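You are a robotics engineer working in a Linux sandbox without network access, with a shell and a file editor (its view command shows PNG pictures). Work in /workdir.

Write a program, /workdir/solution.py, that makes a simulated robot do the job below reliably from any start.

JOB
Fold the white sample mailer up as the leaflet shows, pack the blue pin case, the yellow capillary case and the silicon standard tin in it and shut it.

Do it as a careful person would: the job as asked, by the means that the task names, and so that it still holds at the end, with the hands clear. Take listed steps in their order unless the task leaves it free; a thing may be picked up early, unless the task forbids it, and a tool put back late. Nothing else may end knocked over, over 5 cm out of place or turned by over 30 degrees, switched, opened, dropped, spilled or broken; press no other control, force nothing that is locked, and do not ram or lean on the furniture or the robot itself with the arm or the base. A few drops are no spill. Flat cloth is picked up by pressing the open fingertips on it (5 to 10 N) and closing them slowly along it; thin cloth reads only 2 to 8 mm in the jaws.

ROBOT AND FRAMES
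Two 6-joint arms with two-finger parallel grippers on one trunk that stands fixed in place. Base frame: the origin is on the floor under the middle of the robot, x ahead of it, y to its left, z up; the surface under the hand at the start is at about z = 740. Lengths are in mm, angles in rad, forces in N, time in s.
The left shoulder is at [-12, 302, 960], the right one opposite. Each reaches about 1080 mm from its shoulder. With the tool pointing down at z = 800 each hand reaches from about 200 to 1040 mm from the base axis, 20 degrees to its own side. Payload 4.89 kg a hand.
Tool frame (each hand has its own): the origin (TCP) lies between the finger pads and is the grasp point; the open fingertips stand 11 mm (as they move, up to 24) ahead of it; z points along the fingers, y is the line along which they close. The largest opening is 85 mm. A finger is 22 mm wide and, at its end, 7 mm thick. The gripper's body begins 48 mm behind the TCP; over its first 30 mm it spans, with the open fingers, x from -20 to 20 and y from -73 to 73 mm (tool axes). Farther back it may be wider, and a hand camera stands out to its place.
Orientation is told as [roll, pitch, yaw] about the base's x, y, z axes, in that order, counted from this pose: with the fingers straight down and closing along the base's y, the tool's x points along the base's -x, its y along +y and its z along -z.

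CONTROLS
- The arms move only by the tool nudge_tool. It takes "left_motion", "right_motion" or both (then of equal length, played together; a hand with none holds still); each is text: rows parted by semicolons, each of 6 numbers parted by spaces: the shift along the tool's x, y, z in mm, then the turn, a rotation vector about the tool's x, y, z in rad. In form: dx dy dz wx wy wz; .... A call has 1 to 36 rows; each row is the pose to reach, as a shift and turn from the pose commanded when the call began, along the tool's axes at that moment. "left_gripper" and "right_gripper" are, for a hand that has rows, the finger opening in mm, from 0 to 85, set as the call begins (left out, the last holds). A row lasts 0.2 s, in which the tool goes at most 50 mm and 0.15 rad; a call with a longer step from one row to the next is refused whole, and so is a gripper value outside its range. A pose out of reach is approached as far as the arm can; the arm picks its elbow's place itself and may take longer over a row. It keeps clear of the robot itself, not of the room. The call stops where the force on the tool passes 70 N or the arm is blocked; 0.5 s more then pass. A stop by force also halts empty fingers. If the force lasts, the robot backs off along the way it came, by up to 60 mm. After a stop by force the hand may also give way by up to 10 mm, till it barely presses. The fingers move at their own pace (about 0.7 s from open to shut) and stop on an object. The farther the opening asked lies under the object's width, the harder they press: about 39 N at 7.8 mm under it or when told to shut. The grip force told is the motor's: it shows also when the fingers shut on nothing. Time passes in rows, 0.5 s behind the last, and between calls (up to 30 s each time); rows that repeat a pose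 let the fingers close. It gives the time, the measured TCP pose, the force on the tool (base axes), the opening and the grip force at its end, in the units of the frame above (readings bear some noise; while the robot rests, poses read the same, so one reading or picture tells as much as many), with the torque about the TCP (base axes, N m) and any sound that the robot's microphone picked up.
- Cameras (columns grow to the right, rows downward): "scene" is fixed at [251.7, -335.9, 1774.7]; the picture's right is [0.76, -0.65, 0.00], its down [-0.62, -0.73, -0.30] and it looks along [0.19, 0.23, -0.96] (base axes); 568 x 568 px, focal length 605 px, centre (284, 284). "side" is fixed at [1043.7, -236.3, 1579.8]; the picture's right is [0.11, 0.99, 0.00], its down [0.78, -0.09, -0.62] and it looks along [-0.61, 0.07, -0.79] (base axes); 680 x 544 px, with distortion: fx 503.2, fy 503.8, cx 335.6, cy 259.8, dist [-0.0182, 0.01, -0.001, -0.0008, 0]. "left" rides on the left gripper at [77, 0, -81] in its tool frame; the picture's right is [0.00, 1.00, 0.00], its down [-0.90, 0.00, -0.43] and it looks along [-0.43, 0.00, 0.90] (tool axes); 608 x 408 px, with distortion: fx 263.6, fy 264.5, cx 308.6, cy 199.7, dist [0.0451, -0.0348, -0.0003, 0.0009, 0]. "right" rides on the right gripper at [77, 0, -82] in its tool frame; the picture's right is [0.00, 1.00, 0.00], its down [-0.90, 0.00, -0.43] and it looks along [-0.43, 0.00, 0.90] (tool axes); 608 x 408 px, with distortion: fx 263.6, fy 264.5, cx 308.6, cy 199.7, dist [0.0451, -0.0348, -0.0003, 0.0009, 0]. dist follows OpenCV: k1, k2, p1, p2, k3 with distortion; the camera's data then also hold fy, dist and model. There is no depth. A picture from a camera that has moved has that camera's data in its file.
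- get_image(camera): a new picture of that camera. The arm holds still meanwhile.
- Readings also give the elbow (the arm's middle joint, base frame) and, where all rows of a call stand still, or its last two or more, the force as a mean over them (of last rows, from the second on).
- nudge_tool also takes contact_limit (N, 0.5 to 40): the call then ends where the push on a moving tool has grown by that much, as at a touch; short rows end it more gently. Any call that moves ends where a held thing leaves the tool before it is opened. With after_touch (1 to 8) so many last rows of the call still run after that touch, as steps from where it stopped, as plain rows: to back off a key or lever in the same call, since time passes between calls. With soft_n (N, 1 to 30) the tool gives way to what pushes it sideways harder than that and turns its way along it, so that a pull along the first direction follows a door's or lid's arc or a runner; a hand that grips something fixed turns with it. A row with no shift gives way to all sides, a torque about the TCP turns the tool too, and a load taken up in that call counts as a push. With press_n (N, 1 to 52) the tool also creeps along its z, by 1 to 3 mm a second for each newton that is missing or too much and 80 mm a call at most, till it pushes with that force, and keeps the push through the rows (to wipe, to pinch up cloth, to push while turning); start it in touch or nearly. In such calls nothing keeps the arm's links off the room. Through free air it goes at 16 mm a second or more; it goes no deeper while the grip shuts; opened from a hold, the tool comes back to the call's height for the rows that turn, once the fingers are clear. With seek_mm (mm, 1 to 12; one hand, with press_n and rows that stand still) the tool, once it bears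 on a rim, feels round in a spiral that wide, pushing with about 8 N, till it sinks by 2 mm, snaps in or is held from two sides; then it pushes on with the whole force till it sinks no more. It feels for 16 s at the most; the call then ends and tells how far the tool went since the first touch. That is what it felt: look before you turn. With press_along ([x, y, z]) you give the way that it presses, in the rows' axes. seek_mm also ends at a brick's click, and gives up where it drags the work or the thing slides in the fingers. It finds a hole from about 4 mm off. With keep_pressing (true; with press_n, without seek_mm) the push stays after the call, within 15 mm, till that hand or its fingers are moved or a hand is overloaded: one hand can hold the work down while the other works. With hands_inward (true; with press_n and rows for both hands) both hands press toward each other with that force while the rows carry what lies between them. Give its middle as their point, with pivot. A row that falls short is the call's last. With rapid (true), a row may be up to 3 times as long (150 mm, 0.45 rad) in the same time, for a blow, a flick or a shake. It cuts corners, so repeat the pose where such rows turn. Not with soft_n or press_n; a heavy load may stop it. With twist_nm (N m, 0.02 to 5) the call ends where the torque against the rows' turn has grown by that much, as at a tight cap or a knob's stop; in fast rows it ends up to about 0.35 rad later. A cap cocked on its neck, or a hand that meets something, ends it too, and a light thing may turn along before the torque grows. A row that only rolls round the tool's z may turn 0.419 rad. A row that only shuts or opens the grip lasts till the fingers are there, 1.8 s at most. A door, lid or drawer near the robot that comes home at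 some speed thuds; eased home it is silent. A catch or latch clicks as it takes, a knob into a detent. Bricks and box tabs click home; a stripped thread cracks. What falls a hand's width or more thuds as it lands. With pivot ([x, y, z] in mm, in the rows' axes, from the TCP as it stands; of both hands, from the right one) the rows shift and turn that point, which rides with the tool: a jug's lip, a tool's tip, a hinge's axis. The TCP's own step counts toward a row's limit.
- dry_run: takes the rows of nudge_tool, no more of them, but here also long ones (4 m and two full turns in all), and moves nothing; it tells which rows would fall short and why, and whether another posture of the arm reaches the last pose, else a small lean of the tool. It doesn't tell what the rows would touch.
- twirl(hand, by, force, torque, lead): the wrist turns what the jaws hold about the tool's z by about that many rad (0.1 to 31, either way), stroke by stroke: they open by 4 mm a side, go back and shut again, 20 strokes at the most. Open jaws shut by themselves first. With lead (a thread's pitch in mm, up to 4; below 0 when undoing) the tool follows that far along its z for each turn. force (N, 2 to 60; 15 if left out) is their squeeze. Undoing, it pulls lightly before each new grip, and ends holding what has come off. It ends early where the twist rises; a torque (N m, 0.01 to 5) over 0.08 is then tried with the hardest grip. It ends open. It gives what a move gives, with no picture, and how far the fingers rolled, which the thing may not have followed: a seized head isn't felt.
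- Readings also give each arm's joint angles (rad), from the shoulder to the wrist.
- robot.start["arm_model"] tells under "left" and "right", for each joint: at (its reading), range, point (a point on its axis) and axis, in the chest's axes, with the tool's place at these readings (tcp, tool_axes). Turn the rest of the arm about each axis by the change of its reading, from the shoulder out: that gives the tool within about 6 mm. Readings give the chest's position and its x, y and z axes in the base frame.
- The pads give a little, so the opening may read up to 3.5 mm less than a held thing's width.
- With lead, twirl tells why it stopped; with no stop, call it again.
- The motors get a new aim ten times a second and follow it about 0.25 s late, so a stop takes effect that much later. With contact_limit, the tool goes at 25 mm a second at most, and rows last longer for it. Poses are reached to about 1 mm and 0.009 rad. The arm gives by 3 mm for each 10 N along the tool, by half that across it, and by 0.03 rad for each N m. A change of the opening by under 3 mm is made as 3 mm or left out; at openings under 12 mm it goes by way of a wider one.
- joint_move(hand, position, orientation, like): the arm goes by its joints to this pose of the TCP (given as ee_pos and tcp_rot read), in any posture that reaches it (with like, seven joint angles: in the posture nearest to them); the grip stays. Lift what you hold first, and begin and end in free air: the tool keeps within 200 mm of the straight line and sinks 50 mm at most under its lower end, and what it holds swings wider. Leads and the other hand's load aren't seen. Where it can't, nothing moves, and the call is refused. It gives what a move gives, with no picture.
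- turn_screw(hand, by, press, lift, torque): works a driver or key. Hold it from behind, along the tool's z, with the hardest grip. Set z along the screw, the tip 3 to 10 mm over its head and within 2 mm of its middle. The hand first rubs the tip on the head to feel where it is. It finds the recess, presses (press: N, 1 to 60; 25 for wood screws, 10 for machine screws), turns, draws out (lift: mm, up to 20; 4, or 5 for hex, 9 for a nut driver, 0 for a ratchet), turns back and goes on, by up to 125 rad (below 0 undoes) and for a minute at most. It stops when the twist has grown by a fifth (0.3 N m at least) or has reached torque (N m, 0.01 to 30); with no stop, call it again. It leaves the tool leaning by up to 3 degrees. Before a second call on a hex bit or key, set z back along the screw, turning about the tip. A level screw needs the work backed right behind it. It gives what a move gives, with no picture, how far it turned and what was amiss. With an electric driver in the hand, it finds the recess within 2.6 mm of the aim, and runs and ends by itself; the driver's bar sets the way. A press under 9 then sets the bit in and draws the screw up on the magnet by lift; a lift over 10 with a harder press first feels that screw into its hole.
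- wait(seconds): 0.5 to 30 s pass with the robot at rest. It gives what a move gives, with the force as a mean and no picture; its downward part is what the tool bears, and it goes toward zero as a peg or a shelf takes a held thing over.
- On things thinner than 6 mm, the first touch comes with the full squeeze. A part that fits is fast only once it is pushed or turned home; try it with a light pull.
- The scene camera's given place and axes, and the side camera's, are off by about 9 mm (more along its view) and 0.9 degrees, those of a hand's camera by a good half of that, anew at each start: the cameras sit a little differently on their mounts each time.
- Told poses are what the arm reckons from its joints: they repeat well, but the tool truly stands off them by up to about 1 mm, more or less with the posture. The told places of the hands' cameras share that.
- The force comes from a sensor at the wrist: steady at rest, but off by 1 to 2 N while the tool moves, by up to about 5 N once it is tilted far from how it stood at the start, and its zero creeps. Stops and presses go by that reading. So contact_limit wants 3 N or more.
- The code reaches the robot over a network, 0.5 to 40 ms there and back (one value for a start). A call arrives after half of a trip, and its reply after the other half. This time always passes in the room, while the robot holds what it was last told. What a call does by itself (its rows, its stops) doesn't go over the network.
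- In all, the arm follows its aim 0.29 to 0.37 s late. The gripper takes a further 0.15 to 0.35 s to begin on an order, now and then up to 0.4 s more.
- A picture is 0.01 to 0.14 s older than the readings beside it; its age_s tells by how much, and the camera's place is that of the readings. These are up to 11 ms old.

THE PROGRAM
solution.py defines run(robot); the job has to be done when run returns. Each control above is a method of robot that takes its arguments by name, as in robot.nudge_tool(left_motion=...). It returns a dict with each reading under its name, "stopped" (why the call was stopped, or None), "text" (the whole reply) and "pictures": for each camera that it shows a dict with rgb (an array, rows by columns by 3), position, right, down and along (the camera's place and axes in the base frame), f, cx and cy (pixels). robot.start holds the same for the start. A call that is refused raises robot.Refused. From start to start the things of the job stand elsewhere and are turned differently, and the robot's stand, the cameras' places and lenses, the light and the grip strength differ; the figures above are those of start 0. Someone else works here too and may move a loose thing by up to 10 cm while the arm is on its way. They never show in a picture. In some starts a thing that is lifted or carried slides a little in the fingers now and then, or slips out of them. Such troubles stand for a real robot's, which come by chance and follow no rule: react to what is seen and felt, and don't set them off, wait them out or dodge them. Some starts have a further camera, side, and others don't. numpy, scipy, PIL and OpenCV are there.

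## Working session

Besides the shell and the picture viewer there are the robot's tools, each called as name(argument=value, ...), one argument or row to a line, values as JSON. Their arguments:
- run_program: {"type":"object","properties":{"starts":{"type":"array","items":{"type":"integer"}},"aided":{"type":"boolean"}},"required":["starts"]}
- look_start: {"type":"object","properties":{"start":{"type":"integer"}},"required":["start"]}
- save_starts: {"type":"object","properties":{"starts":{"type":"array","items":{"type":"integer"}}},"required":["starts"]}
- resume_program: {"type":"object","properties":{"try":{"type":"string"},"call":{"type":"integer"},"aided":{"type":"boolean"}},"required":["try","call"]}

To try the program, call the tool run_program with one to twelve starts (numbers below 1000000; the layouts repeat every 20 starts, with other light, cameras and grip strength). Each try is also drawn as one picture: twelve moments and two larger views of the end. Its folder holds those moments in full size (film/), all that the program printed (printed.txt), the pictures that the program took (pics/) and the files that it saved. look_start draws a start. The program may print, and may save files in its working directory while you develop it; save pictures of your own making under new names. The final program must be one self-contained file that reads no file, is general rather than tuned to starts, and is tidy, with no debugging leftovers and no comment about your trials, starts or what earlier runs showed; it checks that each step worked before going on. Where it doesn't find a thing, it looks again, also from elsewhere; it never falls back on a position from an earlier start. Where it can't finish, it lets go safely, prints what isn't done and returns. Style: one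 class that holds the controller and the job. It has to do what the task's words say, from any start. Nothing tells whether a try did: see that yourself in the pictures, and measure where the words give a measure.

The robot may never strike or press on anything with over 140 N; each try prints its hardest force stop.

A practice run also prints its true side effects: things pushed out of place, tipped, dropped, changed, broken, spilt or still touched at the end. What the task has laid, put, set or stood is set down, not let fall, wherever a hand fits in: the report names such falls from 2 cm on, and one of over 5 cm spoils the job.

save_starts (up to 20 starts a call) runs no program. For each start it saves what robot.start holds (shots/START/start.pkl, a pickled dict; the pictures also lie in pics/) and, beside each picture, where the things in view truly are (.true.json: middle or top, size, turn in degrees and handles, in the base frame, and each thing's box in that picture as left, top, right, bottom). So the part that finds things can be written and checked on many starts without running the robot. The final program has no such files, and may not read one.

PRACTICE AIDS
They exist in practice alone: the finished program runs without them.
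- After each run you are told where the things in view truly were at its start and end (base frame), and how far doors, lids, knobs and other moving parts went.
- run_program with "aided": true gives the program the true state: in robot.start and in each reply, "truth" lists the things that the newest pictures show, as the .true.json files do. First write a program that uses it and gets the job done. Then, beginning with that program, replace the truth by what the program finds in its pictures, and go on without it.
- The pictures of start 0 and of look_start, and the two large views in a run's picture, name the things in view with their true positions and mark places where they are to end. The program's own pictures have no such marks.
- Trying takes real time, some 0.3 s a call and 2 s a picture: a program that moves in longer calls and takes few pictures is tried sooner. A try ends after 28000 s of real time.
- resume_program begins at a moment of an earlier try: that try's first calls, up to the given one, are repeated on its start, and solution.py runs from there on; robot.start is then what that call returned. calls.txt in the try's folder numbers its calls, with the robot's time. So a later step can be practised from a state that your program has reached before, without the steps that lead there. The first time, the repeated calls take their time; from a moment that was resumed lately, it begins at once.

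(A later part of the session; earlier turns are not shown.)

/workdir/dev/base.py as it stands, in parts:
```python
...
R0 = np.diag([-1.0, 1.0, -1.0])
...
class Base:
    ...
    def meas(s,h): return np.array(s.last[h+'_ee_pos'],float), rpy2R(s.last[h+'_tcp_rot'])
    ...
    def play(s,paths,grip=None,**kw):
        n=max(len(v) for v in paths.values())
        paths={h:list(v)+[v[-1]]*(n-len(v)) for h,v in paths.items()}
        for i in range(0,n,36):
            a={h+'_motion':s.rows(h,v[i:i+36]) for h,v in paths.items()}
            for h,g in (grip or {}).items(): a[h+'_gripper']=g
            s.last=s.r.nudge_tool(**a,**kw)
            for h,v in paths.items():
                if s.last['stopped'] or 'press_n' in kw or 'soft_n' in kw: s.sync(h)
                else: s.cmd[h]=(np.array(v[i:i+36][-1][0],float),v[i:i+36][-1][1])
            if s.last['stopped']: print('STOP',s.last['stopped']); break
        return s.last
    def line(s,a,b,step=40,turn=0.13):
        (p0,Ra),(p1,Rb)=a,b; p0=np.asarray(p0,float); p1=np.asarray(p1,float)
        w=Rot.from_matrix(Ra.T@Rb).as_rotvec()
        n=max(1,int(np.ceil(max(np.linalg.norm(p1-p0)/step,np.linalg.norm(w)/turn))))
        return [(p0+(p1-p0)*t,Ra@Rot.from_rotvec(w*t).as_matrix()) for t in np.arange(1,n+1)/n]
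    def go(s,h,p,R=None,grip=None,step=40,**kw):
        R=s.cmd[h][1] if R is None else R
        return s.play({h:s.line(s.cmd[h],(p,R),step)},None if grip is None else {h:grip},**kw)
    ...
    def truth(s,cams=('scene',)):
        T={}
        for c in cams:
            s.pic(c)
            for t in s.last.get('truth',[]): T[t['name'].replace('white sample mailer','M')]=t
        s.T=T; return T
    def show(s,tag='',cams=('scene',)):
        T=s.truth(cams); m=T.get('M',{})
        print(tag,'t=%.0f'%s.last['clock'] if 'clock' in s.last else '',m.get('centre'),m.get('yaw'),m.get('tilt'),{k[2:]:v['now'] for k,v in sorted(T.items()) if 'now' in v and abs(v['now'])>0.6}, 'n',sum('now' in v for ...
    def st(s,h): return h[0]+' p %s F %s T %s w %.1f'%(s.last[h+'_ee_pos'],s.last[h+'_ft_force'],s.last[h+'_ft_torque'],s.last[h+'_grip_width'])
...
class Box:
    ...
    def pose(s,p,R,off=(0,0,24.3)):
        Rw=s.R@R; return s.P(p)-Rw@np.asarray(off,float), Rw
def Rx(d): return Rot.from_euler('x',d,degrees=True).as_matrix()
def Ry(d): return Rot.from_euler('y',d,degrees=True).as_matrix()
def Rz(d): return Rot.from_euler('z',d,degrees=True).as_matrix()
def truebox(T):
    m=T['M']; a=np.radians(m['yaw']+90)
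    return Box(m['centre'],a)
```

View /workdir/pics/a.png

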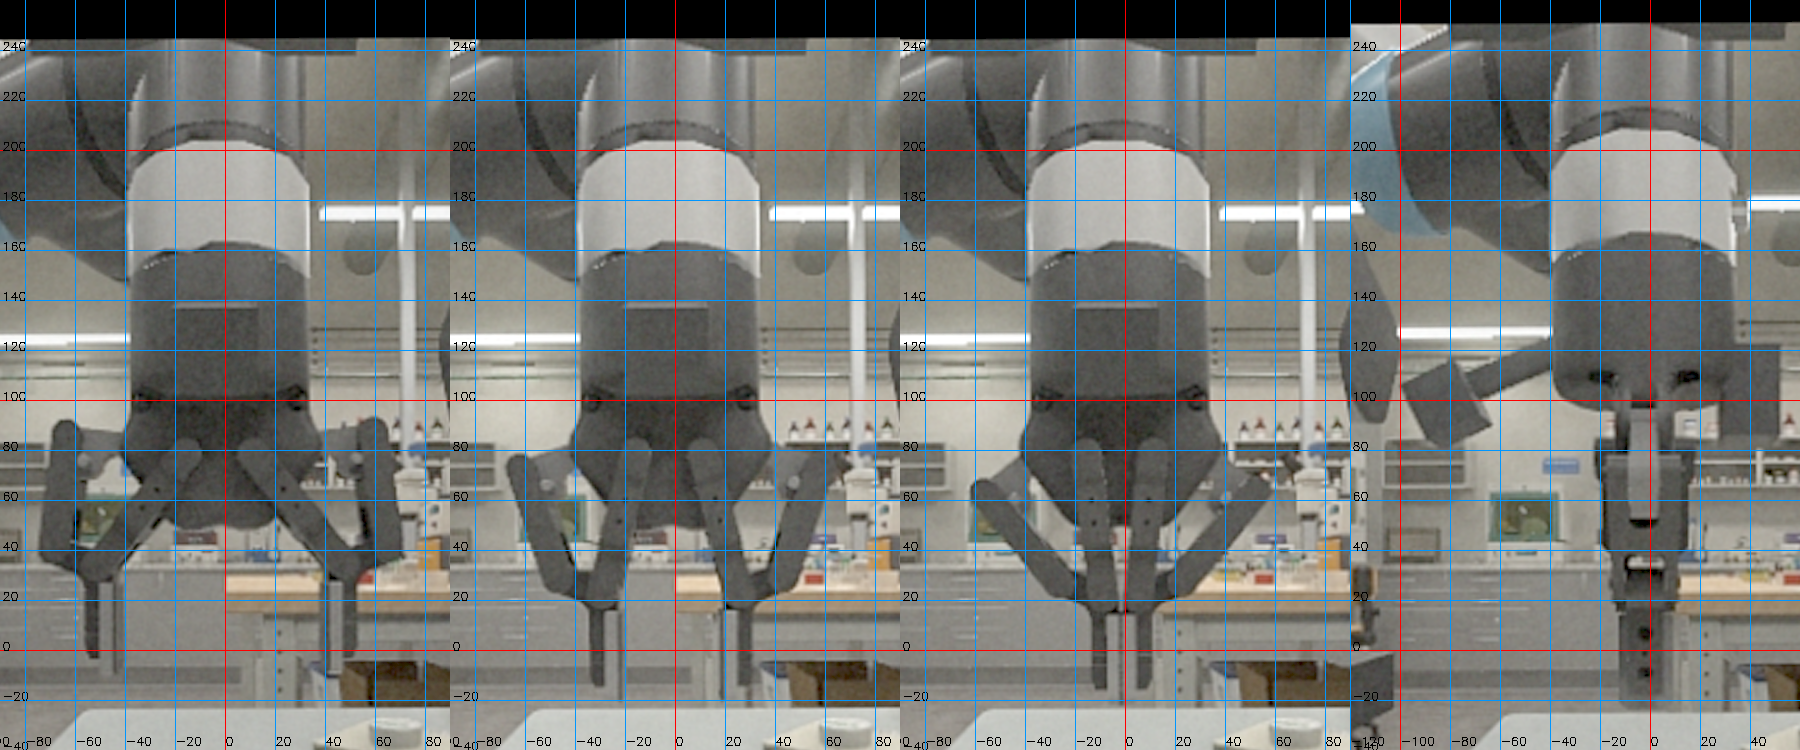

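run_program(
  starts=[12],
  aided=true,
)

```text
start 12: the program ran to its end; ended at 22 s after 24 calls; force stops 0; side effects: mailer is still touched; picture: runs/004_start12/film.png
truly, at the start (base frame, mm): white sample mailer middle [466.0, 17.0, 741.0], turned -90.0 degrees; blue pin case middle [616.0, -293.0, 756.0], turned -92.0 degrees; white sample mailer inside top [470.0, 17.0, 743.0], turned -90.0 degrees; yellow capillary case middle [536.0, -290.0, 756.0], turned -92.0 degrees; silicon standard tin middle [590.0, 328.0, 756.0], turned 141.0 degrees; dispatch board middle [571.0, -291.0, 744.0], turned -92.0 degrees; lint-free cloth middle [716.0, -548.0, 851.0], its own corners [[811.0, -612.0, 851.0], [781.0, -458.0, 852.0], [626.0, -486.0, 853.0], [657.0, -640.0, 851.0]], 100% lying open; white sample mailer left lid wing middle [634.0, 120.0, 741.0], turned to 0.0 degrees (shut 90.0, open 0.0); white sample mailer left back ear middle [549.0, 125.0, 741.0], turned to 0.0 degrees (shut 90.0, open 0.0); standards board middle [597.0, 336.0, 744.0], turned 141.0 degrees; white sample mailer right inner wall middle [468.0, -179.0, 741.0], turned to -0.0 degrees (shut 90.0, open 0.0); white sample mailer left inner wall middle [464.0, 213.0, 741.0], turned to -0.0 degrees (shut 90.0, open 0.0); white sample mailer left wall top middle [465.0, 177.0, 741.0], turned to -0.0 degrees (shut 90.0, open 0.0); white sample mailer left outer wall middle [465.0, 139.0, 741.0], turned to -0.0 degrees (shut 90.0, open 0.0); white sample mailer right wall top middle [468.0, -143.0, 741.0], turned to -0.0 degrees (shut 90.0, open 0.0); white sample mailer lid middle [636.0, 18.0, 741.0], turned to -0.0 degrees (shut 90.0, open 0.0)
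truly, at the end (base frame, mm): white sample mailer middle [466.0, 17.0, 741.0], turned -90.0 degrees; blue pin case middle [616.0, -293.0, 756.0], turned -92.0 degrees; white sample mailer inside top [470.0, 17.0, 743.0], turned -90.0 degrees; yellow capillary case middle [536.0, -290.0, 756.0], turned -92.0 degrees; silicon standard tin middle [590.0, 328.0, 756.0], turned 141.0 degrees; white sample mailer left outer wall middle [465.0, 140.0, 742.0], turned to 0.0 degrees (shut 90.0, open 0.0); white sample mailer left back ear middle [549.0, 125.0, 742.0], turned to 0.0 degrees (shut 90.0, open 0.0); white sample mailer left wall top middle [465.0, 177.0, 742.0], turned to -0.0 degrees (shut 90.0, open 0.0); white sample mailer back wall middle [552.0, 18.0, 741.0], turned to -0.0 degrees (shut 90.0, open 0.0); white sample mailer front wall middle [381.0, 16.0, 742.0], turned to 0.0 degrees (shut 90.0, open 0.0); white sample mailer right front ear middle [383.0, -91.0, 742.0], turned to 0.0 degrees (shut 90.0, open 0.0); white sample mailer left front ear middle [381.0, 124.0, 742.0], turned to 0.0 degrees (shut 90.0, open 0.0); white sample mailer left inner wall middle [465.0, 213.0, 742.0], turned to -0.0 degrees (shut 90.0, open 0.0); white sample mailer right outer wall middle [467.0, -105.0, 742.0], turned to 0.0 degrees (shut 90.0, open 0.0); white sample mailer left lid wing middle [634.0, 120.0, 742.0], turned to 0.0 degrees (shut 90.0, open 0.0); white sample mailer right wall top middle [468.0, -143.0, 742.0], turned to -0.0 degrees (shut 90.0, open 0.0)
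truly, parts that move: white sample mailer left lid wing turns from 90 (shut) to 0 (open) degrees: 0 at the start, 0 to 0 on the way, 0 at the end; white sample mailer left back ear turns from 90 (shut) to 0 (open) degrees: 0 at the start, 0 to 0 on the way, 0 at the end; white sample mailer right inner wall turns from 90 (shut) to 0 (open) degrees: -0 at the start, -0 to -0 on the way, -0 at the end; white sample mailer left inner wall turns from 90 (shut) to 0 (open) degrees: -0 at the start, -0 to -0 on the way, -0 at the end; white sample mailer left wall top turns from 90 (shut) to 0 (open) degrees: -0 at the start, -0 to -0 on the way, -0 at the end; white sample mailer left outer wall turns from 90 (shut) to 0 (open) degrees: -0 at the start, -0 to -0 on the way, 0 at the end; white sample mailer right wall top turns from 90 (shut) to 0 (open) degrees: -0 at the start, -0 to -0 on the way, -0 at the end; white sample mailer lid turns from 90 (shut) to 0 (open) degrees: -0 at the start, -0 to -0 on the way, 0 at the end
84]
left_elbow: [257.0, 380.9, 1334.9]
right_ee_pos: [325.6, -36.8, 775.1]
right_tcp_rot: [0.0, -0.353, 1.571]
right_ft_force: [1.2, 0.1, 0.1]
right_ft_torque: [-0.03, 0.17, 0.05]
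right_grip_width: 0.0
right_grasp_force: 17.4
right_joint angles: [0.504, 0.37, 0.0, 2.445, 2.991, 1.264, -1.04]
right_elbow: [191.1, -339.0, 1355.9]
left joints allow a turn about the tool's z of: [1.571, -4.363]
right joints allow a turn about the tool's z of: [4.014, -1.92]
chest position: [-0.1, -0.0, 960.2]
chest axes: [[1.0, 0.0, 0.0002], [0.0, 1.0, 0.0], [-0.0002, 0.0, 1.0]]
STOP stopped in row 6 (left hand): the force on the tool changed by as much as was asked; the commanded pose now lies on the row's line, as far along as the tool got
l p [486.0, 94.5, 769.2] F [1.8, -0.5, 1.0] T [0.13, 0.21, -0.1] w 0.0
l p [486.0, 94.5, 768.7] F [-1.4, -1.0, 13.9] T [0.17, 0.24, -0.08] w 0.0
STOP stopped in row 8 (right hand): the force on the tool changed by as much as was asked; the commanded pose now lies on the row's line, as far along as the tool got
r p [325.9, -37.4, 766.8] F [0.8, 0.2, 0.2] T [-0.04, 0.06, 0.01] w 0.0
STOP stopped in row 4 (right hand): the force on the tool changed by as much as was asked; the commanded pose now lies on the row's line, as far along as the tool got
r p [328.2, -36.8, 766.5] F [0.8, 0.2, -0.5] T [0.0, 0.1, 0.05] w 0.0 l p [486.0, 94.7, 769.2] F [1.7, -0.5, 0.8] T [0.09, 0.21, -0.09] w 0.0
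r p [329.5, -36.2, 766.7] F [0.8, 0.2, 0.0] T [-0.03, 0.1, 0.03] w 0.0 l p [486.1, 94.6, 769.2] F [1.4, -0.5, 1.1] T [0.09, 0.19, -0.09] w 0.0
10 r p [330.1, -36.9, 779.1] F [0.8, 0.7, -0.1] T [-0.09, 0.11, 0.01] w 0.0 l p [486.1, 94.7, 769.2] F [1.4, -0.6, 1.1] T [0.15, 0.19, -0.09] w 0.0
  [466.0, 17.0, 742.0] -90.0 0 {} n 11
30 r p [338.1, -36.9, 800.6] F [0.8, 0.1, -0.5] T [0.0, 0.11, 0.02] w 0.0 l p [486.1, 94.6, 769.2] F [1.5, -0.6, 0.8] T [0.11, 0.19, -0.08] w 0.0
  [466.0, 17.0, 741.0] -90.0 0 {} n 11
50 r p [353.2, -37.0, 819.3] F [1.0, 0.8, -0.2] T [-0.11, 0.11, 0.03] w 0.0 l p [486.1, 94.6, 769.2] F [1.3, -0.6, 1.3] T [0.16, 0.17, -0.07] w 0.0
  [466.0, 17.0, 741.0] -90.0 0 {} n 11
70 r p [373.5, -36.7, 830.9] F [0.5, 0.5, -0.1] T [-0.06, 0.07, 0.02] w 0.0 l p [486.0, 94.6, 769.2] F [1.1, -0.9, 0.9] T [0.15, 0.15, -0.07] w 0.0
  [466.0, 17.0, 742.0] -90.0 0 {} n 11
90 r p [396.9, -36.7, 835.2] F [0.5, 0.5, -0.8] T [-0.04, 0.06, 0.04] w 0.0 l p [486.1, 94.6, 769.2] F [1.5, -0.7, 1.1] T [0.15, 0.19, -0.09] w 0.0
  [466.0, 17.0, 741.0] -90.0 0 {} n 11
```

```bash
cd /workdir; sed -i "s/if s.last\['stopped'\]: print('STOP',s.last\['stopped'\]); break/if s.last['stopped']:\n                if 'as much as was asked' not in s.last['stopped']: print('STOP',s.last['stopped'])\n                break/" dev/base.py
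cat > dev/t3.py <<'EOF'
def run(robot):
    b=Base(robot); B=truebox(b.truth())
    RL=Rx(-30)@Rz(-90)@R0      # left leans to the left, camera outward
    RR=Rx(20)@Rz(90)@R0
    b.play({'left':b.line(b.cmd['left'],B.pose([20,65,100],RL)),'right':b.line(b.cmd['right'],B.pose([-140,-45,100],RR))},{'left':0,'right':0})
    b.play({'left':b.line(b.cmd['left'],B.pose([20,65,12],RL)),'right':b.line(b.cmd['right'],B.pose([-140,-45,12],RR))})
    b.go('right',*B.pose([-132,-45,-5],RR),step=1.5,contact_limit=4); print(b.st('right'))
    p,R=b.meas('right'); z=p[2]+0.8
    b.go('left',*B.pose([20,65,-5],RL),step=1.5,contact_limit=4); print(b.st('left'))
    b.play({'left':[b.cmd['left']]*6},press_n=15,keep_pressing=True,press_along=list(b.cmd['left'][1].T@[0,0,-1])); print(b.st('left'))
    b.go('right',[p[0],p[1],z]); print(b.st('right'),b.st('left'))
    b.go('right',[p[0]+25,p[1],z],step=1.5,contact_limit=4); print(b.st('right'),b.st('left'))
    p,R=b.meas('right'); p0=p+[1.0,0,0]
    b.go('right',p0); print(b.st('right'),b.st('left'))
    for a0,a1 in [(0,10),(10,30),(30,50),(50,70),(70,90)]:
        path=[(p0+[68*(1-np.cos(a)),0,68*np.sin(a)],R) for a in np.radians(np.linspace(a0,a1,6)[1:])]
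        b.play({'right':path+[path[-1]]*2}); print(a1,b.st('right'),b.st('left')); b.show(cams=('scene','side'))
EOF
cat dev/base.py dev/t3.py > solution.py
```

```text
(no output)
```

run_program(
  starts=[12],
  aided=true,
)

```text
start 12: the program ran to its end; ended at 25 s after 24 calls; force stops 0; side effects: mailer is still touched; picture: runs/005_start12/film.png
truly, at the start (base frame, mm): white sample mailer middle [466.0, 17.0, 741.0], turned -90.0 degrees; blue pin case middle [616.0, -293.0, 756.0], turned -92.0 degrees; white sample mailer inside top [470.0, 17.0, 743.0], turned -90.0 degrees; yellow capillary case middle [536.0, -290.0, 756.0], turned -92.0 degrees; silicon standard tin middle [590.0, 328.0, 756.0], turned 141.0 degrees; dispatch board middle [571.0, -291.0, 744.0], turned -92.0 degrees; lint-free cloth middle [716.0, -548.0, 851.0], its own corners [[811.0, -612.0, 851.0], [781.0, -458.0, 852.0], [626.0, -486.0, 853.0], [657.0, -640.0, 851.0]], 100% lying open; white sample mailer left lid wing middle [634.0, 120.0, 741.0], turned to 0.0 degrees (shut 90.0, open 0.0); white sample mailer left back ear middle [549.0, 125.0, 741.0], turned to 0.0 degrees (shut 90.0, open 0.0); standards board middle [597.0, 336.0, 744.0], turned 141.0 degrees; white sample mailer right inner wall middle [468.0, -179.0, 741.0], turned to -0.0 degrees (shut 90.0, open 0.0); white sample mailer left inner wall middle [464.0, 213.0, 741.0], turned to -0.0 degrees (shut 90.0, open 0.0); white sample mailer left wall top middle [465.0, 177.0, 741.0], turned to -0.0 degrees (shut 90.0, open 0.0); white sample mailer left outer wall middle [465.0, 139.0, 741.0], turned to -0.0 degrees (shut 90.0, open 0.0); white sample mailer right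 wall top middle [468.0, -143.0, 741.0], turned to -0.0 degrees (shut 90.0, open 0.0); white sample mailer lid middle [636.0, 18.0, 741.0], turned to -0.0 degrees (shut 90.0, open 0.0)
truly, at the end (base frame, mm): white sample mailer middle [469.0, 17.0, 741.0], turned -88.0 degrees; blue pin case middle [616.0, -293.0, 756.0], turned -92.0 degrees; white sample mailer inside top [473.0, 17.0, 743.0], turned -88.0 degrees; yellow capillary case middle [536.0, -290.0, 756.0], turned -92.0 degrees; silicon standard tin middle [590.0, 328.0, 756.0], turned 141.0 degrees; white sample mailer left outer wall middle [465.0, 139.0, 742.0], turned to 0.0 degrees (shut 90.0, open 0.0); white sample mailer left back ear middle [550.0, 127.0, 742.0], turned to 0.0 degrees (shut 90.0, open 0.0); white sample mailer left wall top middle [464.0, 177.0, 742.0], turned to -0.0 degrees (shut 90.0, open 0.0); white sample mailer back wall middle [555.0, 20.0, 741.0], turned to 0.0 degrees (shut 90.0, open 0.0); white sample mailer front wall middle [384.0, 14.0, 742.0], turned to 0.5 degrees (shut 90.0, open 0.0); white sample mailer right front ear middle [389.0, -93.0, 742.0], turned to 0.0 degrees (shut 90.0, open 0.0); white sample mailer left front ear middle [382.0, 122.0, 742.0], turned to 0.0 degrees (shut 90.0, open 0.0); white sample mailer left inner wall middle [463.0, 213.0, 742.0], turned to -0.0 degrees (shut 90.0, open 0.0); white sample mailer right outer wall middle [473.0, -106.0, 742.0], turned to -0.0 degrees (shut 90.0, open 0.0); white sample mailer left lid wing middle [635.0, 124.0, 742.0], turned to 0.0 degrees (shut 90.0, open 0.0); white sample mailer right wall top middle [475.0, -143.0, 742.0], turned to 0.0 degrees (shut 90.0, open 0.0)
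truly, parts that move: white sample mailer left lid wing turns from 90 (shut) to 0 (open) degrees: 0 at the start, 0 to 0 on the way, 0 at the end; white sample mailer left back ear turns from 90 (shut) to 0 (open) degrees: 0 at the start, 0 to 0 on the way, 0 at the end; white sample mailer right inner wall turns from 90 (shut) to 0 (open) degrees: -0 at the start, -0 to -0 on the way, -0 at the end; white sample mailer left inner wall turns from 90 (shut) to 0 (open) degrees: -0 at the start, -0 to -0 on the way, -0 at the end; white sample mailer left wall top turns from 90 (shut) to 0 (open) degrees: -0 at the start, -0 to -0 on the way, -0 at the end; white sample mailer left outer wall turns from 90 (shut) to 0 (open) degrees: -0 at the start, -0 to -0 on the way, 0 at the end; white sample mailer right wall top turns from 90 (shut) to 0 (open) degrees: -0 at the start, -0 to -0 on the way, 0 at the end; white sample mailer lid turns from 90 (shut) to 0 (open) degrees: -0 at the start, -0 to -0 on the way, -0 at the end
r p [330.1, -36.5, 766.7] F [0.4, 0.4, -0.4] T [-0.02, 0.05, 0.02] w 0.0
l p [486.4, 94.2, 769.3] F [1.4, -0.2, 2.0] T [0.16, 0.16, -0.07] w 0.0
l p [486.4, 94.3, 768.8] F [-1.5, -0.4, 14.6] T [0.07, 0.25, -0.09] w 0.0
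r p [329.9, -36.8, 767.9] F [0.1, 0.8, -0.2] T [-0.1, 0.02, 0.04] w 0.0 l p [486.4, 94.3, 768.8] F [-1.9, -0.4, 15.2] T [0.09, 0.19, -0.06] w 0.0
r p [345.0, -37.0, 767.4] F [1.1, 0.5, -0.5] T [-0.06, 0.15, 0.03] w 0.0 l p [487.2, 94.8, 768.9] F [1.2, 0.2, 13.7] T [0.15, 0.12, -0.03] w 0.0
r p [345.9, -36.6, 767.4] F [-0.6, -0.1, 0.1] T [-0.04, 0.07, 0.0] w 0.0 l p [487.2, 94.8, 768.9] F [1.2, -0.1, 14.1] T [0.22, 0.14, -0.04] w 0.0
10 r p [347.0, -36.5, 779.9] F [1.0, 0.3, -0.3] T [-0.03, 0.13, 0.03] w 0.0 l p [487.2, 94.8, 768.9] F [1.5, 0.2, 13.8] T [0.18, 0.17, -0.08] w 0.0
  [469.0, 17.0, 741.0] -88.0 0 {} n 11
30 r p [355.0, -36.4, 801.6] F [0.4, 0.4, 0.0] T [-0.08, 0.06, 0.0] w 0.0 l p [487.2, 94.8, 768.9] F [2.1, -0.1, 13.9] T [0.13, 0.12, -0.06] w 0.0
  [469.0, 17.0, 741.0] -88.0 0 {} n 11
50 r p [370.1, -36.4, 819.5] F [0.6, 0.6, -0.7] T [-0.05, 0.08, 0.01] w 0.0 l p [487.2, 94.8, 768.9] F [1.8, -0.3, 14.3] T [0.18, 0.1, -0.04] w 0.0
  [469.0, 17.0, 741.0] -88.0 0 {} n 11
70 r p [390.9, -36.4, 831.9] F [1.2, 0.6, 0.0] T [-0.09, 0.16, 0.06] w 0.0 l p [487.2, 94.8, 768.9] F [2.0, -0.5, 13.6] T [0.14, 0.12, -0.05] w 0.0
  [469.0, 17.0, 741.0] -88.0 0 {} n 11
90 r p [413.8, -36.1, 835.6] F [0.5, 0.2, -0.1] T [-0.03, 0.07, 0.0] w 0.0 l p [487.2, 94.8, 768.9] F [2.1, -0.3, 13.9] T [0.15, 0.13, -0.07] w 0.0
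  [469.0, 17.0, 741.0] -88.0 0 {} n 11
```

```bash
cd /workdir; cat >> dev/base.py <<'EOF'
def press(b,h,n=15):
    return b.play({h:[b.cmd[h]]*6},press_n=n,keep_pressing=True,press_along=list(b.cmd[h][1].T@[0,0,-1]))
EOF
cat > dev/t3.py <<'EOF'
def run(robot):
    b=Base(robot); B=truebox(b.truth())
    RL=Ry(25)@R0; oL=(0,0,11.2)
    RR=Rx(20)@Rz(90)@R0
    b.play({'left':b.line(b.cmd['left'],B.pose([35,10,100],RL,oL)),'right':b.line(b.cmd['right'],B.pose([-140,-30,100],RR))},{'left':85,'right':0})
    b.play({'left':b.line(b.cmd['left'],B.pose([35,10,12],RL,oL)),'right':b.line(b.cmd['right'],B.pose([-140,-30,12],RR))})
    b.go('right',*B.pose([-132,-30,-5],RR),step=1.5,contact_limit=4); print(b.st('right'))
    p,R=b.meas('right'); z=p[2]+0.6
    b.go('left',*B.pose([35,10,-5],RL,oL),step=1.5,contact_limit=4); print(b.st('left'))
    press(b,'left',20); print(b.st('left'))
    b.go('right',[p[0],p[1],z]); print(b.st('right'),b.st('left'))
    b.go('right',[p[0]+25,p[1],z],step=1.5,contact_limit=4); print(b.st('right'),b.st('left'))
    p,R=b.meas('right'); p0=p+[1.2,0,0]
    b.go('right',p0); print(b.st('right'),b.st('left'))
    for a0,a1 in [(0,10),(10,30),(30,50),(50,70),(70,90)]:
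        path=[(p0+[68*(1-np.cos(a)),0,68*np.sin(a)],R@np.eye(3)) for a in np.radians(np.linspace(a0,a1,6)[1:])]
        b.play({'right':path+[path[-1]]*2}); print(a1,b.st('right'),b.st('left')); b.show(cams=('scene','left'))
EOF
cat dev/base.py dev/t3.py > solution.py
```

```text
(no output)
```

run_program(
  starts=[12],
  aided=true,
)

```text
start 12: the program ran to its end; ended at 25 s after 24 calls; force stops 0; side effects: mailer is still touched; picture: runs/006_start12/film.png
truly, at the start (base frame, mm): white sample mailer middle [466.0, 17.0, 741.0], turned -90.0 degrees; blue pin case middle [616.0, -293.0, 756.0], turned -92.0 degrees; white sample mailer inside top [470.0, 17.0, 743.0], turned -90.0 degrees; yellow capillary case middle [536.0, -290.0, 756.0], turned -92.0 degrees; silicon standard tin middle [590.0, 328.0, 756.0], turned 141.0 degrees; dispatch board middle [571.0, -291.0, 744.0], turned -92.0 degrees; lint-free cloth middle [716.0, -548.0, 851.0], its own corners [[811.0, -612.0, 851.0], [781.0, -458.0, 852.0], [626.0, -486.0, 853.0], [657.0, -640.0, 851.0]], 100% lying open; white sample mailer left lid wing middle [634.0, 120.0, 741.0], turned to 0.0 degrees (shut 90.0, open 0.0); white sample mailer left back ear middle [549.0, 125.0, 741.0], turned to 0.0 degrees (shut 90.0, open 0.0); standards board middle [597.0, 336.0, 744.0], turned 141.0 degrees; white sample mailer right inner wall middle [468.0, -179.0, 741.0], turned to -0.0 degrees (shut 90.0, open 0.0); white sample mailer left inner wall middle [464.0, 213.0, 741.0], turned to -0.0 degrees (shut 90.0, open 0.0); white sample mailer left wall top middle [465.0, 177.0, 741.0], turned to -0.0 degrees (shut 90.0, open 0.0); white sample mailer left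 outer wall middle [465.0, 139.0, 741.0], turned to -0.0 degrees (shut 90.0, open 0.0); white sample mailer right wall top middle [468.0, -143.0, 741.0], turned to -0.0 degrees (shut 90.0, open 0.0); white sample mailer lid middle [636.0, 18.0, 741.0], turned to -0.0 degrees (shut 90.0, open 0.0)
truly, at the end (base frame, mm): white sample mailer middle [469.0, 17.0, 741.0], turned -89.0 degrees; blue pin case middle [616.0, -293.0, 756.0], turned -92.0 degrees; white sample mailer inside top [473.0, 17.0, 743.0], turned -89.0 degrees; yellow capillary case middle [536.0, -290.0, 756.0], turned -92.0 degrees; silicon standard tin middle [590.0, 328.0, 756.0], turned 141.0 degrees; white sample mailer back wall middle [555.0, 18.0, 741.0], turned to -0.0 degrees (shut 90.0, open 0.0); white sample mailer front wall middle [384.0, 15.0, 742.0], turned to 0.3 degrees (shut 90.0, open 0.0); white sample mailer left back ear middle [551.0, 126.0, 742.0], turned to 0.0 degrees (shut 90.0, open 0.0); white sample mailer right front ear middle [387.0, -92.0, 742.0], turned to 0.0 degrees (shut 90.0, open 0.0); white sample mailer left outer wall middle [467.0, 139.0, 742.0], turned to 0.2 degrees (shut 90.0, open 0.0); white sample mailer right back ear middle [555.0, -89.0, 742.0], turned to 0.0 degrees (shut 90.0, open 0.0); white sample mailer lid middle [639.0, 20.0, 742.0], turned to 0.2 degrees (shut 90.0, open 0.0); white sample mailer right outer wall middle [471.0, -106.0, 742.0], turned to 0.1 degrees (shut 90.0, open 0.0); white sample mailer left wall top middle [466.0, 177.0, 742.0], turned to -0.1 degrees (shut 90.0, open 0.0); white sample mailer left front ear middle [383.0, 123.0, 742.0], turned to 0.0 degrees (shut 90.0, open 0.0); white sample mailer left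 lid wing middle [636.0, 122.0, 742.0], turned to 0.0 degrees (shut 90.0, open 0.0)
truly, parts that move: white sample mailer left lid wing turns from 90 (shut) to 0 (open) degrees: 0 at the start, 0 to 0 on the way, 0 at the end; white sample mailer left back ear turns from 90 (shut) to 0 (open) degrees: 0 at the start, 0 to 0 on the way, 0 at the end; white sample mailer right inner wall turns from 90 (shut) to 0 (open) degrees: -0 at the start, -0 to -0 on the way, -0 at the end; white sample mailer left inner wall turns from 90 (shut) to 0 (open) degrees: -0 at the start, -0 to -0 on the way, -0 at the end; white sample mailer left wall top turns from 90 (shut) to 0 (open) degrees: -0 at the start, -0.1 to -0 on the way, -0.1 at the end; white sample mailer left outer wall turns from 90 (shut) to 0 (open) degrees: -0 at the start, -0 to 1.5 on the way, 0.2 at the end; white sample mailer right wall top turns from 90 (shut) to 0 (open) degrees: -0 at the start, -0 to -0 on the way, -0 at the end; white sample mailer lid turns from 90 (shut) to 0 (open) degrees: -0 at the start, -0 to 0.2 on the way, 0.2 at the end
r p [330.0, -21.2, 766.7] F [0.4, 0.0, -0.3] T [0.02, 0.03, 0.0] w 0.0
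l p [506.0, 27.3, 757.8] F [0.0, -0.2, 3.2] T [0.01, -0.16, 0.0] w 85.1
l p [505.9, 27.1, 757.2] F [-4.8, 1.8, 19.3] T [0.08, -0.2, -0.01] w 85.6
r p [329.7, -21.2, 766.8] F [0.5, 0.3, -0.1] T [-0.01, 0.05, 0.01] w 0.0 l p [505.9, 27.1, 757.2] F [-4.5, 2.0, 19.8] T [0.05, -0.21, 0.0] w 85.6
r p [341.9, -21.3, 767.7] F [0.9, 0.2, -0.1] T [-0.01, 0.11, 0.04] w 0.0 l p [507.3, 26.8, 757.2] F [-2.6, 0.3, 19.0] T [0.13, -0.28, 0.01] w 85.6
r p [342.8, -20.9, 767.0] F [-0.1, 0.0, 0.0] T [-0.01, 0.06, 0.03] w 0.0 l p [507.3, 26.8, 757.2] F [-2.7, 0.1, 19.4] T [0.13, -0.26, 0.01] w 85.6
10 r p [343.9, -21.1, 779.0] F [-2.3, -1.0, -1.2] T [-0.07, 0.18, -0.02] w 0.0 l p [507.4, 26.9, 757.4] F [-1.7, 0.3, 19.7] T [0.13, -0.21, 0.02] w 85.6
  [468.0, 17.0, 744.0] -89.0 2 {'back wall': 2.3, 'front wall': 4.0} n 11
30 r p [349.3, -21.7, 801.4] F [-8.2, -1.9, -0.1] T [-0.1, 0.31, -0.02] w 0.0 l p [507.9, 26.7, 757.8] F [0.4, 0.2, 19.8] T [0.15, -0.25, 0.09] w 85.6
  [469.0, 17.0, 748.0] -89.0 7 {'back wall': 7.5, 'front wall': 10.3, 'left outer wall': 1.5, 'right outer wall': 1.4} n 11
50 r p [367.9, -21.6, 819.6] F [0.7, 0.5, 0.0] T [-0.06, 0.09, 0.01] w 0.0 l p [508.8, 27.0, 757.3] F [3.1, -0.3, 19.2] T [0.17, -0.26, 0.15] w 85.6
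  [469.0, 17.0, 741.0] -89.0 0 {} n 11
70 r p [387.8, -20.9, 831.2] F [0.7, 0.1, 0.2] T [-0.04, 0.1, 0.03] w 0.0 l p [508.8, 27.0, 757.3] F [2.7, 0.0, 19.1] T [0.16, -0.32, 0.15] w 85.6
  [469.0, 17.0, 741.0] -89.0 0 {} n 11
90 r p [410.9, -21.1, 835.1] F [0.9, 0.5, -0.1] T [-0.05, 0.12, 0.05] w 0.0 l p [508.8, 27.1, 757.3] F [2.2, -0.2, 19.4] T [0.16, -0.38, 0.14] w 85.6
  [469.0, 17.0, 741.0] -89.0 0 {} n 11
```

```bash
cd /workdir; cat > dev/t3.py <<'EOF'
def run(robot):
    b=Base(robot); B=truebox(b.truth())
    RL=Ry(30)@R0; oL=(0,0,11.2)
    RR=Rx(20)@Rz(90)@R0
    b.play({'left':b.line(b.cmd['left'],B.pose([0,10,100],RL,oL)),'right':b.line(b.cmd['right'],B.pose([-140,-30,100],RR))},{'left':85,'right':0})
    b.play({'left':b.line(b.cmd['left'],B.pose([0,10,14],RL,oL)),'right':b.line(b.cmd['right'],B.pose([-140,-30,12],RR))})
    b.go('right',*B.pose([-132,-30,-5],RR),step=1.5,contact_limit=4); print(b.st('right'))
    p,R=b.meas('right'); z=p[2]+0.6
    b.go('left',*B.pose([0,10,-5],RL,oL),step=1.5,contact_limit=4); print(b.st('left'))
    press(b,'left',25); print(b.st('left'))
    b.go('right',[p[0],p[1],z]); print(b.st('right'),b.st('left'))
    b.go('right',[p[0]+25,p[1],z],step=1.5,contact_limit=4); print(b.st('right'),b.st('left'))
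    p,R=b.meas('right'); p0=p+[1.2,0,0]
    b.go('right',p0); print(b.st('right'),b.st('left'))
    c=np.array([-7,0,0]); off=R.T@(np.array([7,0,0]))+[0,0,24.3]+R.T@[0,0,-3]
    e0=p0+R@off
    def pose(a):
        Rr=Ry(-min(35,max(0,np.degrees(a)-15)*0.6))@R
        return e0+[68*(1-np.cos(a)),0,68*np.sin(a)]-Rr@off,Rr
    for a0,a1 in [(0,10),(10,20),(20,30),(30,50),(50,70),(70,90)]:
        path=[pose(a) for a in np.radians(np.linspace(a0,a1,6)[1:])]
        b.play({'right':path+[path[-1]]*2}); print(a1,b.st('right'),b.st('left')); b.show(cams=('left',))
    p,R=b.cmd['right']; b.go('right',p+[-60,0,10]); b.show('released',cams=('left',))
    b.last=robot.wait(seconds=20); b.show('20s',cams=('left','scene','side'))
EOF
cat dev/base.py dev/t3.py > solution.py
```

```text
(no output)
```

run_program(
  starts=[12],
  aided=true,
)

```text
start 12: the program ran to its end; ended at 48 s after 27 calls; force stops 0; side effects: mailer is still touched; picture: runs/007_start12/film.png
truly, at the start (base frame, mm): white sample mailer middle [466.0, 17.0, 741.0], turned -90.0 degrees; blue pin case middle [616.0, -293.0, 756.0], turned -92.0 degrees; white sample mailer inside top [470.0, 17.0, 743.0], turned -90.0 degrees; yellow capillary case middle [536.0, -290.0, 756.0], turned -92.0 degrees; silicon standard tin middle [590.0, 328.0, 756.0], turned 141.0 degrees; dispatch board middle [571.0, -291.0, 744.0], turned -92.0 degrees; lint-free cloth middle [716.0, -548.0, 851.0], its own corners [[811.0, -612.0, 851.0], [781.0, -458.0, 852.0], [626.0, -486.0, 853.0], [657.0, -640.0, 851.0]], 100% lying open; white sample mailer left lid wing middle [634.0, 120.0, 741.0], turned to 0.0 degrees (shut 90.0, open 0.0); white sample mailer left back ear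 middle [549.0, 125.0, 741.0], turned to 0.0 degrees (shut 90.0, open 0.0); standards board middle [597.0, 336.0, 744.0], turned 141.0 degrees; white sample mailer right inner wall middle [468.0, -179.0, 741.0], turned to -0.0 degrees (shut 90.0, open 0.0); white sample mailer left inner wall middle [464.0, 213.0, 741.0], turned to -0.0 degrees (shut 90.0, open 0.0); white sample mailer left wall top middle [465.0, 177.0, 741.0], turned to -0.0 degrees (shut 90.0, open 0.0); white sample mailer left outer wall middle [465.0, 139.0, 741.0], turned to -0.0 degrees (shut 90.0, open 0.0); white sample mailer right wall top middle [468.0, -143.0, 741.0], turned to -0.0 degrees (shut 90.0, open 0.0); white sample mailer lid middle [636.0, 18.0, 741.0], turned to -0.0 degrees (shut 90.0, open 0.0)
truly, at the end (base frame, mm): white sample mailer middle [468.0, 17.0, 741.0], turned -89.0 degrees; blue pin case middle [616.0, -293.0, 756.0], turned -92.0 degrees; white sample mailer inside top [472.0, 17.0, 743.0], turned -89.0 degrees; yellow capillary case middle [536.0, -290.0, 756.0], turned -92.0 degrees; silicon standard tin middle [590.0, 328.0, 756.0], turned 141.0 degrees; white sample mailer back wall middle [553.0, 18.0, 741.0], turned to 0.0 degrees (shut 90.0, open 0.0); white sample mailer front wall middle [383.0, 16.0, 742.0], turned to 1.2 degrees (shut 90.0, open 0.0); white sample mailer left outer wall middle [466.0, 139.0, 742.0], turned to 0.0 degrees (shut 90.0, open 0.0); white sample mailer left back ear middle [550.0, 125.0, 742.0], turned to 0.0 degrees (shut 90.0, open 0.0); white sample mailer right front ear middle [385.0, -92.0, 742.0], turned to 0.0 degrees (shut 90.0, open 0.0); white sample mailer left front ear middle [382.0, 123.0, 742.0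], turned to 0.0 degrees (shut 90.0, open 0.0); white sample mailer right outer wall middle [469.0, -106.0, 742.0], turned to 0.0 degrees (shut 90.0, open 0.0); white sample mailer right back ear middle [553.0, -90.0, 742.0], turned to 0.0 degrees (shut 90.0, open 0.0); white sample mailer left wall top middle [466.0, 177.0, 742.0], turned to -0.0 degrees (shut 90.0, open 0.0); white sample mailer lid middle [637.0, 19.0, 741.0], turned to -0.0 degrees (shut 90.0, open 0.0); white sample mailer right wall top middle [470.0, -143.0, 742.0], turned to -0.0 degrees (shut 90.0, open 0.0)
truly, parts that move: white sample mailer left lid wing turns from 90 (shut) to 0 (open) degrees: 0 at the start, 0 to 0 on the way, 0 at the end; white sample mailer left back ear turns from 90 (shut) to 0 (open) degrees: 0 at the start, 0 to 0 on the way, 0 at the end; white sample mailer right inner wall turns from 90 (shut) to 0 (open) degrees: -0 at the start, -0 to -0 on the way, -0 at the end; white sample mailer left inner wall turns from 90 (shut) to 0 (open) degrees: -0 at the start, -0 to -0 on the way, -0 at the end; white sample mailer left wall top turns from 90 (shut) to 0 (open) degrees: -0 at the start, -0 to -0 on the way, -0 at the end; white sample mailer left outer wall turns from 90 (shut) to 0 (open) degrees: -0 at the start, -0 to -0 on the way, 0 at the end; white sample mailer right wall top turns from 90 (shut) to 0 (open) degrees: -0 at the start, -0 to -0 on the way, -0 at the end; white sample mailer lid turns from 90 (shut) to 0 (open) degrees: -0 at the start, -0 to -0 on the way, -0 at the end
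r p [330.2, -20.9, 766.7] F [0.3, 0.1, 0.0] T [-0.02, 0.04, 0.03] w 0.0
l p [471.3, 27.2, 758.3] F [0.1, -0.1, 3.8] T [-0.01, -0.24, 0.03] w 85.1
l p [471.3, 27.1, 757.7] F [-5.3, 2.2, 23.5] T [0.05, -0.21, -0.02] w 85.6
r p [329.8, -20.9, 766.8] F [0.3, 0.2, 0.2] T [-0.04, 0.03, 0.02] w 0.0 l p [471.3, 27.1, 757.7] F [-5.6, 2.7, 23.4] T [-0.02, -0.26, 0.03] w 85.6
r p [341.8, -21.2, 767.4] F [1.2, 0.6, -0.1] T [-0.08, 0.17, 0.06] w 0.0 l p [472.3, 26.6, 757.5] F [-2.3, -0.1, 21.6] T [0.2, -0.24, -0.04] w 85.6
r p [342.8, -20.6, 767.6] F [1.2, 0.4, -0.4] T [-0.04, 0.15, 0.07] w 0.0 l p [472.3, 26.6, 757.4] F [-3.6, 0.2, 24.7] T [0.17, -0.21, -0.03] w 85.6
10 r p [344.2, -21.0, 779.1] F [0.6, 0.2, -0.3] T [0.0, 0.09, 0.0] w 0.0 l p [472.3, 26.6, 757.4] F [-3.9, 0.3, 24.5] T [0.15, -0.24, 0.0] w 85.6
  [468.0, 17.0, 741.0] -89.0 0 {'front wall': 1.2} n 11
20 r p [346.4, -20.8, 790.8] F [1.2, 0.4, -0.1] T [-0.04, 0.15, 0.04] w 0.0 l p [472.3, 26.6, 757.4] F [-4.1, -0.1, 24.8] T [0.2, -0.28, -0.04] w 85.6
  [468.0, 17.0, 741.0] -89.0 0 {'front wall': 1.2} n 11
30 r p [348.4, -21.1, 800.2] F [0.6, 0.3, -0.5] T [-0.03, 0.06, 0.03] w 0.0 l p [472.3, 26.6, 757.4] F [-3.4, -0.2, 24.5] T [0.21, -0.19, -0.04] w 85.6
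  [468.0, 17.0, 741.0] -89.0 0 {'front wall': 1.2} n 11
50 r p [358.6, -21.2, 815.6] F [1.1, 1.0, 0.4] T [-0.17, 0.13, 0.02] w 0.0 l p [472.3, 26.6, 757.4] F [-3.5, 0.1, 24.7] T [0.18, -0.23, -0.01] w 85.6
  [468.0, 17.0, 741.0] -89.0 0 {'front wall': 1.2} n 11
70 r p [374.4, -21.1, 823.7] F [1.2, 1.9, 0.5] T [-0.23, 0.15, -0.05] w 0.0 l p [472.4, 26.6, 757.4] F [-3.6, 0.2, 24.7] T [0.15, -0.23, 0.0] w 85.6
  [468.0, 17.0, 741.0] -89.0 0 {'front wall': 1.2} n 11
90 r p [397.3, -21.1, 827.2] F [0.7, 2.0, 0.7] T [-0.27, 0.11, -0.06] w 0.0 l p [472.4, 26.6, 757.4] F [-3.7, 0.0, 24.6] T [0.21, -0.23, -0.04] w 85.6
  [468.0, 17.0, 741.0] -89.0 0 {'front wall': 1.2} n 11
released  [468.0, 17.0, 741.0] -89.0 0 {'front wall': 1.2} n 11
20s  [468.0, 17.0, 741.0] -89.0 0 {'front wall': 1.2} n 11
```

```bash
cd /workdir; python3 - <<'EOF'
s=open('dev/t3.py').read()
s=s.replace("""    p,R=b.meas('right'); p0=p+[1.2,0,0]
    b.go('right',p0); print(b.st('right'),b.st('left'))
""","""    b.play({'right':[b.cmd['right']]*6},press_n=7,press_along=list(b.cmd['right'][1].T@[1,0,0])); print(b.st('right'),b.st('left'))
    p0,R=b.meas('right')
    b.play({'right':[b.cmd['right']]*3}); print(b.st('right'),b.st('left'))
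""").replace("b.go('right',[p[0]+25,p[1],z],step=1.5,contact_limit=4)","b.go('right',[p[0]+25,p[1],z],step=0.7,contact_limit=3)")
open('dev/t3.py','w').write(s)
EOF
cat dev/base.py dev/t3.py > solution.py
```

```text
(no output)
```

run_program(
  starts=[12],
  aided=true,
)

```text
start 12: the program ran to its end; ended at 53 s after 28 calls; force stops 0; side effects: mailer is still touched; picture: runs/008_start12/film.png
truly, at the start (base frame, mm): white sample mailer middle [466.0, 17.0, 741.0], turned -90.0 degrees; blue pin case middle [616.0, -293.0, 756.0], turned -92.0 degrees; white sample mailer inside top [470.0, 17.0, 743.0], turned -90.0 degrees; yellow capillary case middle [536.0, -290.0, 756.0], turned -92.0 degrees; silicon standard tin middle [590.0, 328.0, 756.0], turned 141.0 degrees; dispatch board middle [571.0, -291.0, 744.0], turned -92.0 degrees; lint-free cloth middle [716.0, -548.0, 851.0], its own corners [[811.0, -612.0, 851.0], [781.0, -458.0, 852.0], [626.0, -486.0, 853.0], [657.0, -640.0, 851.0]], 100% lying open; white sample mailer left lid wing middle [634.0, 120.0, 741.0], turned to 0.0 degrees (shut 90.0, open 0.0); white sample mailer left back ear middle [549.0, 125.0, 741.0], turned to 0.0 degrees (shut 90.0, open 0.0); standards board middle [597.0, 336.0, 744.0], turned 141.0 degrees; white sample mailer right inner wall middle [468.0, -179.0, 741.0], turned to -0.0 degrees (shut 90.0, open 0.0); white sample mailer left inner wall middle [464.0, 213.0, 741.0], turned to -0.0 degrees (shut 90.0, open 0.0); white sample mailer left wall top middle [465.0, 177.0, 741.0], turned to -0.0 degrees (shut 90.0, open 0.0); white sample mailer left outer wall middle [465.0, 139.0, 741.0], turned to -0.0 degrees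 (shut 90.0, open 0.0); white sample mailer right wall top middle [468.0, -143.0, 741.0], turned to -0.0 degrees (shut 90.0, open 0.0); white sample mailer lid middle [636.0, 18.0, 741.0], turned to -0.0 degrees (shut 90.0, open 0.0)
truly, at the end (base frame, mm): white sample mailer middle [469.0, 17.0, 741.0], turned -89.0 degrees; blue pin case middle [616.0, -293.0, 756.0], turned -92.0 degrees; white sample mailer inside top [473.0, 17.0, 743.0], turned -89.0 degrees; yellow capillary case middle [536.0, -290.0, 756.0], turned -92.0 degrees; silicon standard tin middle [590.0, 328.0, 756.0], turned 141.0 degrees; white sample mailer back wall middle [554.0, 18.0, 741.0], turned to 0.0 degrees (shut 90.0, open 0.0); white sample mailer front wall middle [383.0, 15.0, 741.0], turned to 0.0 degrees (shut 90.0, open 0.0); white sample mailer left outer wall middle [466.0, 139.0, 742.0], turned to 0.0 degrees (shut 90.0, open 0.0); white sample mailer left back ear middle [551.0, 126.0, 742.0], turned to 0.0 degrees (shut 90.0, open 0.0); white sample mailer right front ear middle [387.0, -92.0, 742.0], turned to 0.0 degrees (shut 90.0, open 0.0); white sample mailer right outer wall middle [471.0, -106.0, 742.0], turned to 0.0 degrees (shut 90.0, open 0.0); white sample mailer left front ear middle [383.0, 123.0, 742.0], turned to 0.0 degrees (shut 90.0, open 0.0); white sample mailer right back ear middle [555.0, -89.0, 742.0], turned to 0.0 degrees (shut 90.0, open 0.0); white sample mailer left wall top middle [466.0, 177.0, 742.0], turned to -0.0 degrees (shut 90.0, open 0.0); white sample mailer lid middle [638.0, 20.0, 741.0], turned to -0.0 degrees (shut 90.0, open 0.0); white sample mailer right wall top middle [472.0, -143.0, 742.0], turned to 0.0 degrees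 (shut 90.0, open 0.0)
truly, parts that move: white sample mailer left lid wing turns from 90 (shut) to 0 (open) degrees: 0 at the start, 0 to 0 on the way, 0 at the end; white sample mailer left back ear turns from 90 (shut) to 0 (open) degrees: 0 at the start, 0 to 0 on the way, 0 at the end; white sample mailer right inner wall turns from 90 (shut) to 0 (open) degrees: -0 at the start, -0 to -0 on the way, -0 at the end; white sample mailer left inner wall turns from 90 (shut) to 0 (open) degrees: -0 at the start, -0 to -0 on the way, -0 at the end; white sample mailer left wall top turns from 90 (shut) to 0 (open) degrees: -0 at the start, -0 to -0 on the way, -0 at the end; white sample mailer left outer wall turns from 90 (shut) to 0 (open) degrees: -0 at the start, -0 to -0 on the way, 0 at the end; white sample mailer right wall top turns from 90 (shut) to 0 (open) degrees: -0 at the start, -0 to -0 on the way, 0 at the end; white sample mailer lid turns from 90 (shut) to 0 (open) degrees: -0 at the start, -0 to -0 on the way, -0 at the end
r p [330.2, -20.7, 766.7] F [1.0, 0.8, 0.0] T [-0.11, 0.11, 0.05] w 0.0
l p [471.8, 27.1, 758.2] F [-0.1, -0.5, 3.2] T [0.05, -0.21, -0.01] w 85.1
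l p [471.7, 27.2, 757.6] F [-5.8, 1.9, 23.9] T [0.12, -0.27, -0.04] w 85.6
r p [329.9, -20.7, 766.9] F [0.9, 0.8, 0.1] T [-0.09, 0.11, 0.03] w 0.0 l p [471.7, 27.1, 757.6] F [-5.2, 1.9, 23.8] T [0.12, -0.21, -0.03] w 85.6
r p [341.5, -20.5, 767.1] F [0.3, -0.1, -0.3] T [0.03, 0.04, 0.01] w 0.0 l p [472.2, 26.6, 757.5] F [-4.5, 0.7, 23.3] T [0.17, -0.35, -0.01] w 85.6
r p [344.5, -21.1, 767.2] F [-3.8, -2.0, 0.7] T [-0.14, 0.19, -0.02] w 0.0 l p [473.5, 26.7, 757.4] F [-0.5, -0.1, 23.8] T [0.24, -0.33, 0.04] w 86.0
r p [344.5, -21.0, 767.2] F [-3.7, -1.7, 0.5] T [-0.16, 0.2, -0.01] w 0.0 l p [473.5, 26.7, 757.4] F [-0.7, -0.1, 23.5] T [0.24, -0.33, 0.04] w 86.0
10 r p [345.9, -20.8, 778.7] F [-4.1, -1.8, -1.7] T [-0.04, 0.2, -0.01] w 0.0 l p [473.6, 26.7, 757.4] F [-0.9, 0.0, 23.7] T [0.24, -0.37, 0.03] w 86.0
  [469.0, 17.0, 741.0] -89.0 0 {'front wall': 9.3} n 11
20 r p [349.1, -20.6, 790.6] F [0.5, 0.3, 0.0] T [-0.04, 0.04, 0.0] w 0.0 l p [473.6, 26.7, 757.4] F [-0.8, 0.0, 23.8] T [0.21, -0.34, 0.02] w 86.0
  [469.0, 17.0, 741.0] -89.0 0 {} n 11
30 r p [350.6, -20.5, 800.1] F [0.8, 1.2, -0.5] T [-0.13, 0.09, 0.01] w 0.0 l p [473.6, 26.7, 757.4] F [-0.5, -0.2, 23.9] T [0.24, -0.3, 0.0] w 86.0
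  [469.0, 17.0, 741.0] -89.0 0 {} n 11
50 r p [361.2, -21.1, 815.9] F [0.5, 1.9, 0.3] T [-0.25, 0.06, -0.05] w 0.0 l p [473.6, 26.7, 757.4] F [-0.5, 0.1, 23.8] T [0.21, -0.31, 0.04] w 86.0
  [469.0, 17.0, 741.0] -89.0 0 {} n 11
70 r p [377.4, -20.6, 823.9] F [1.3, 2.0, 0.4] T [-0.26, 0.14, -0.04] w 0.0 l p [473.6, 26.7, 757.4] F [-0.8, -0.1, 23.6] T [0.24, -0.33, 0.03] w 86.0
  [469.0, 17.0, 741.0] -89.0 0 {} n 11
90 r p [400.0, -21.1, 827.5] F [0.9, 2.4, 0.1] T [-0.29, 0.08, -0.08] w 0.0 l p [473.6, 26.7, 757.4] F [-0.6, 0.1, 23.9] T [0.22, -0.34, 0.06] w 86.0
  [469.0, 17.0, 741.0] -89.0 0 {} n 11
released  [469.0, 17.0, 741.0] -89.0 0 {} n 11
20s  [469.0, 17.0, 741.0] -89.0 0 {} n 11
```

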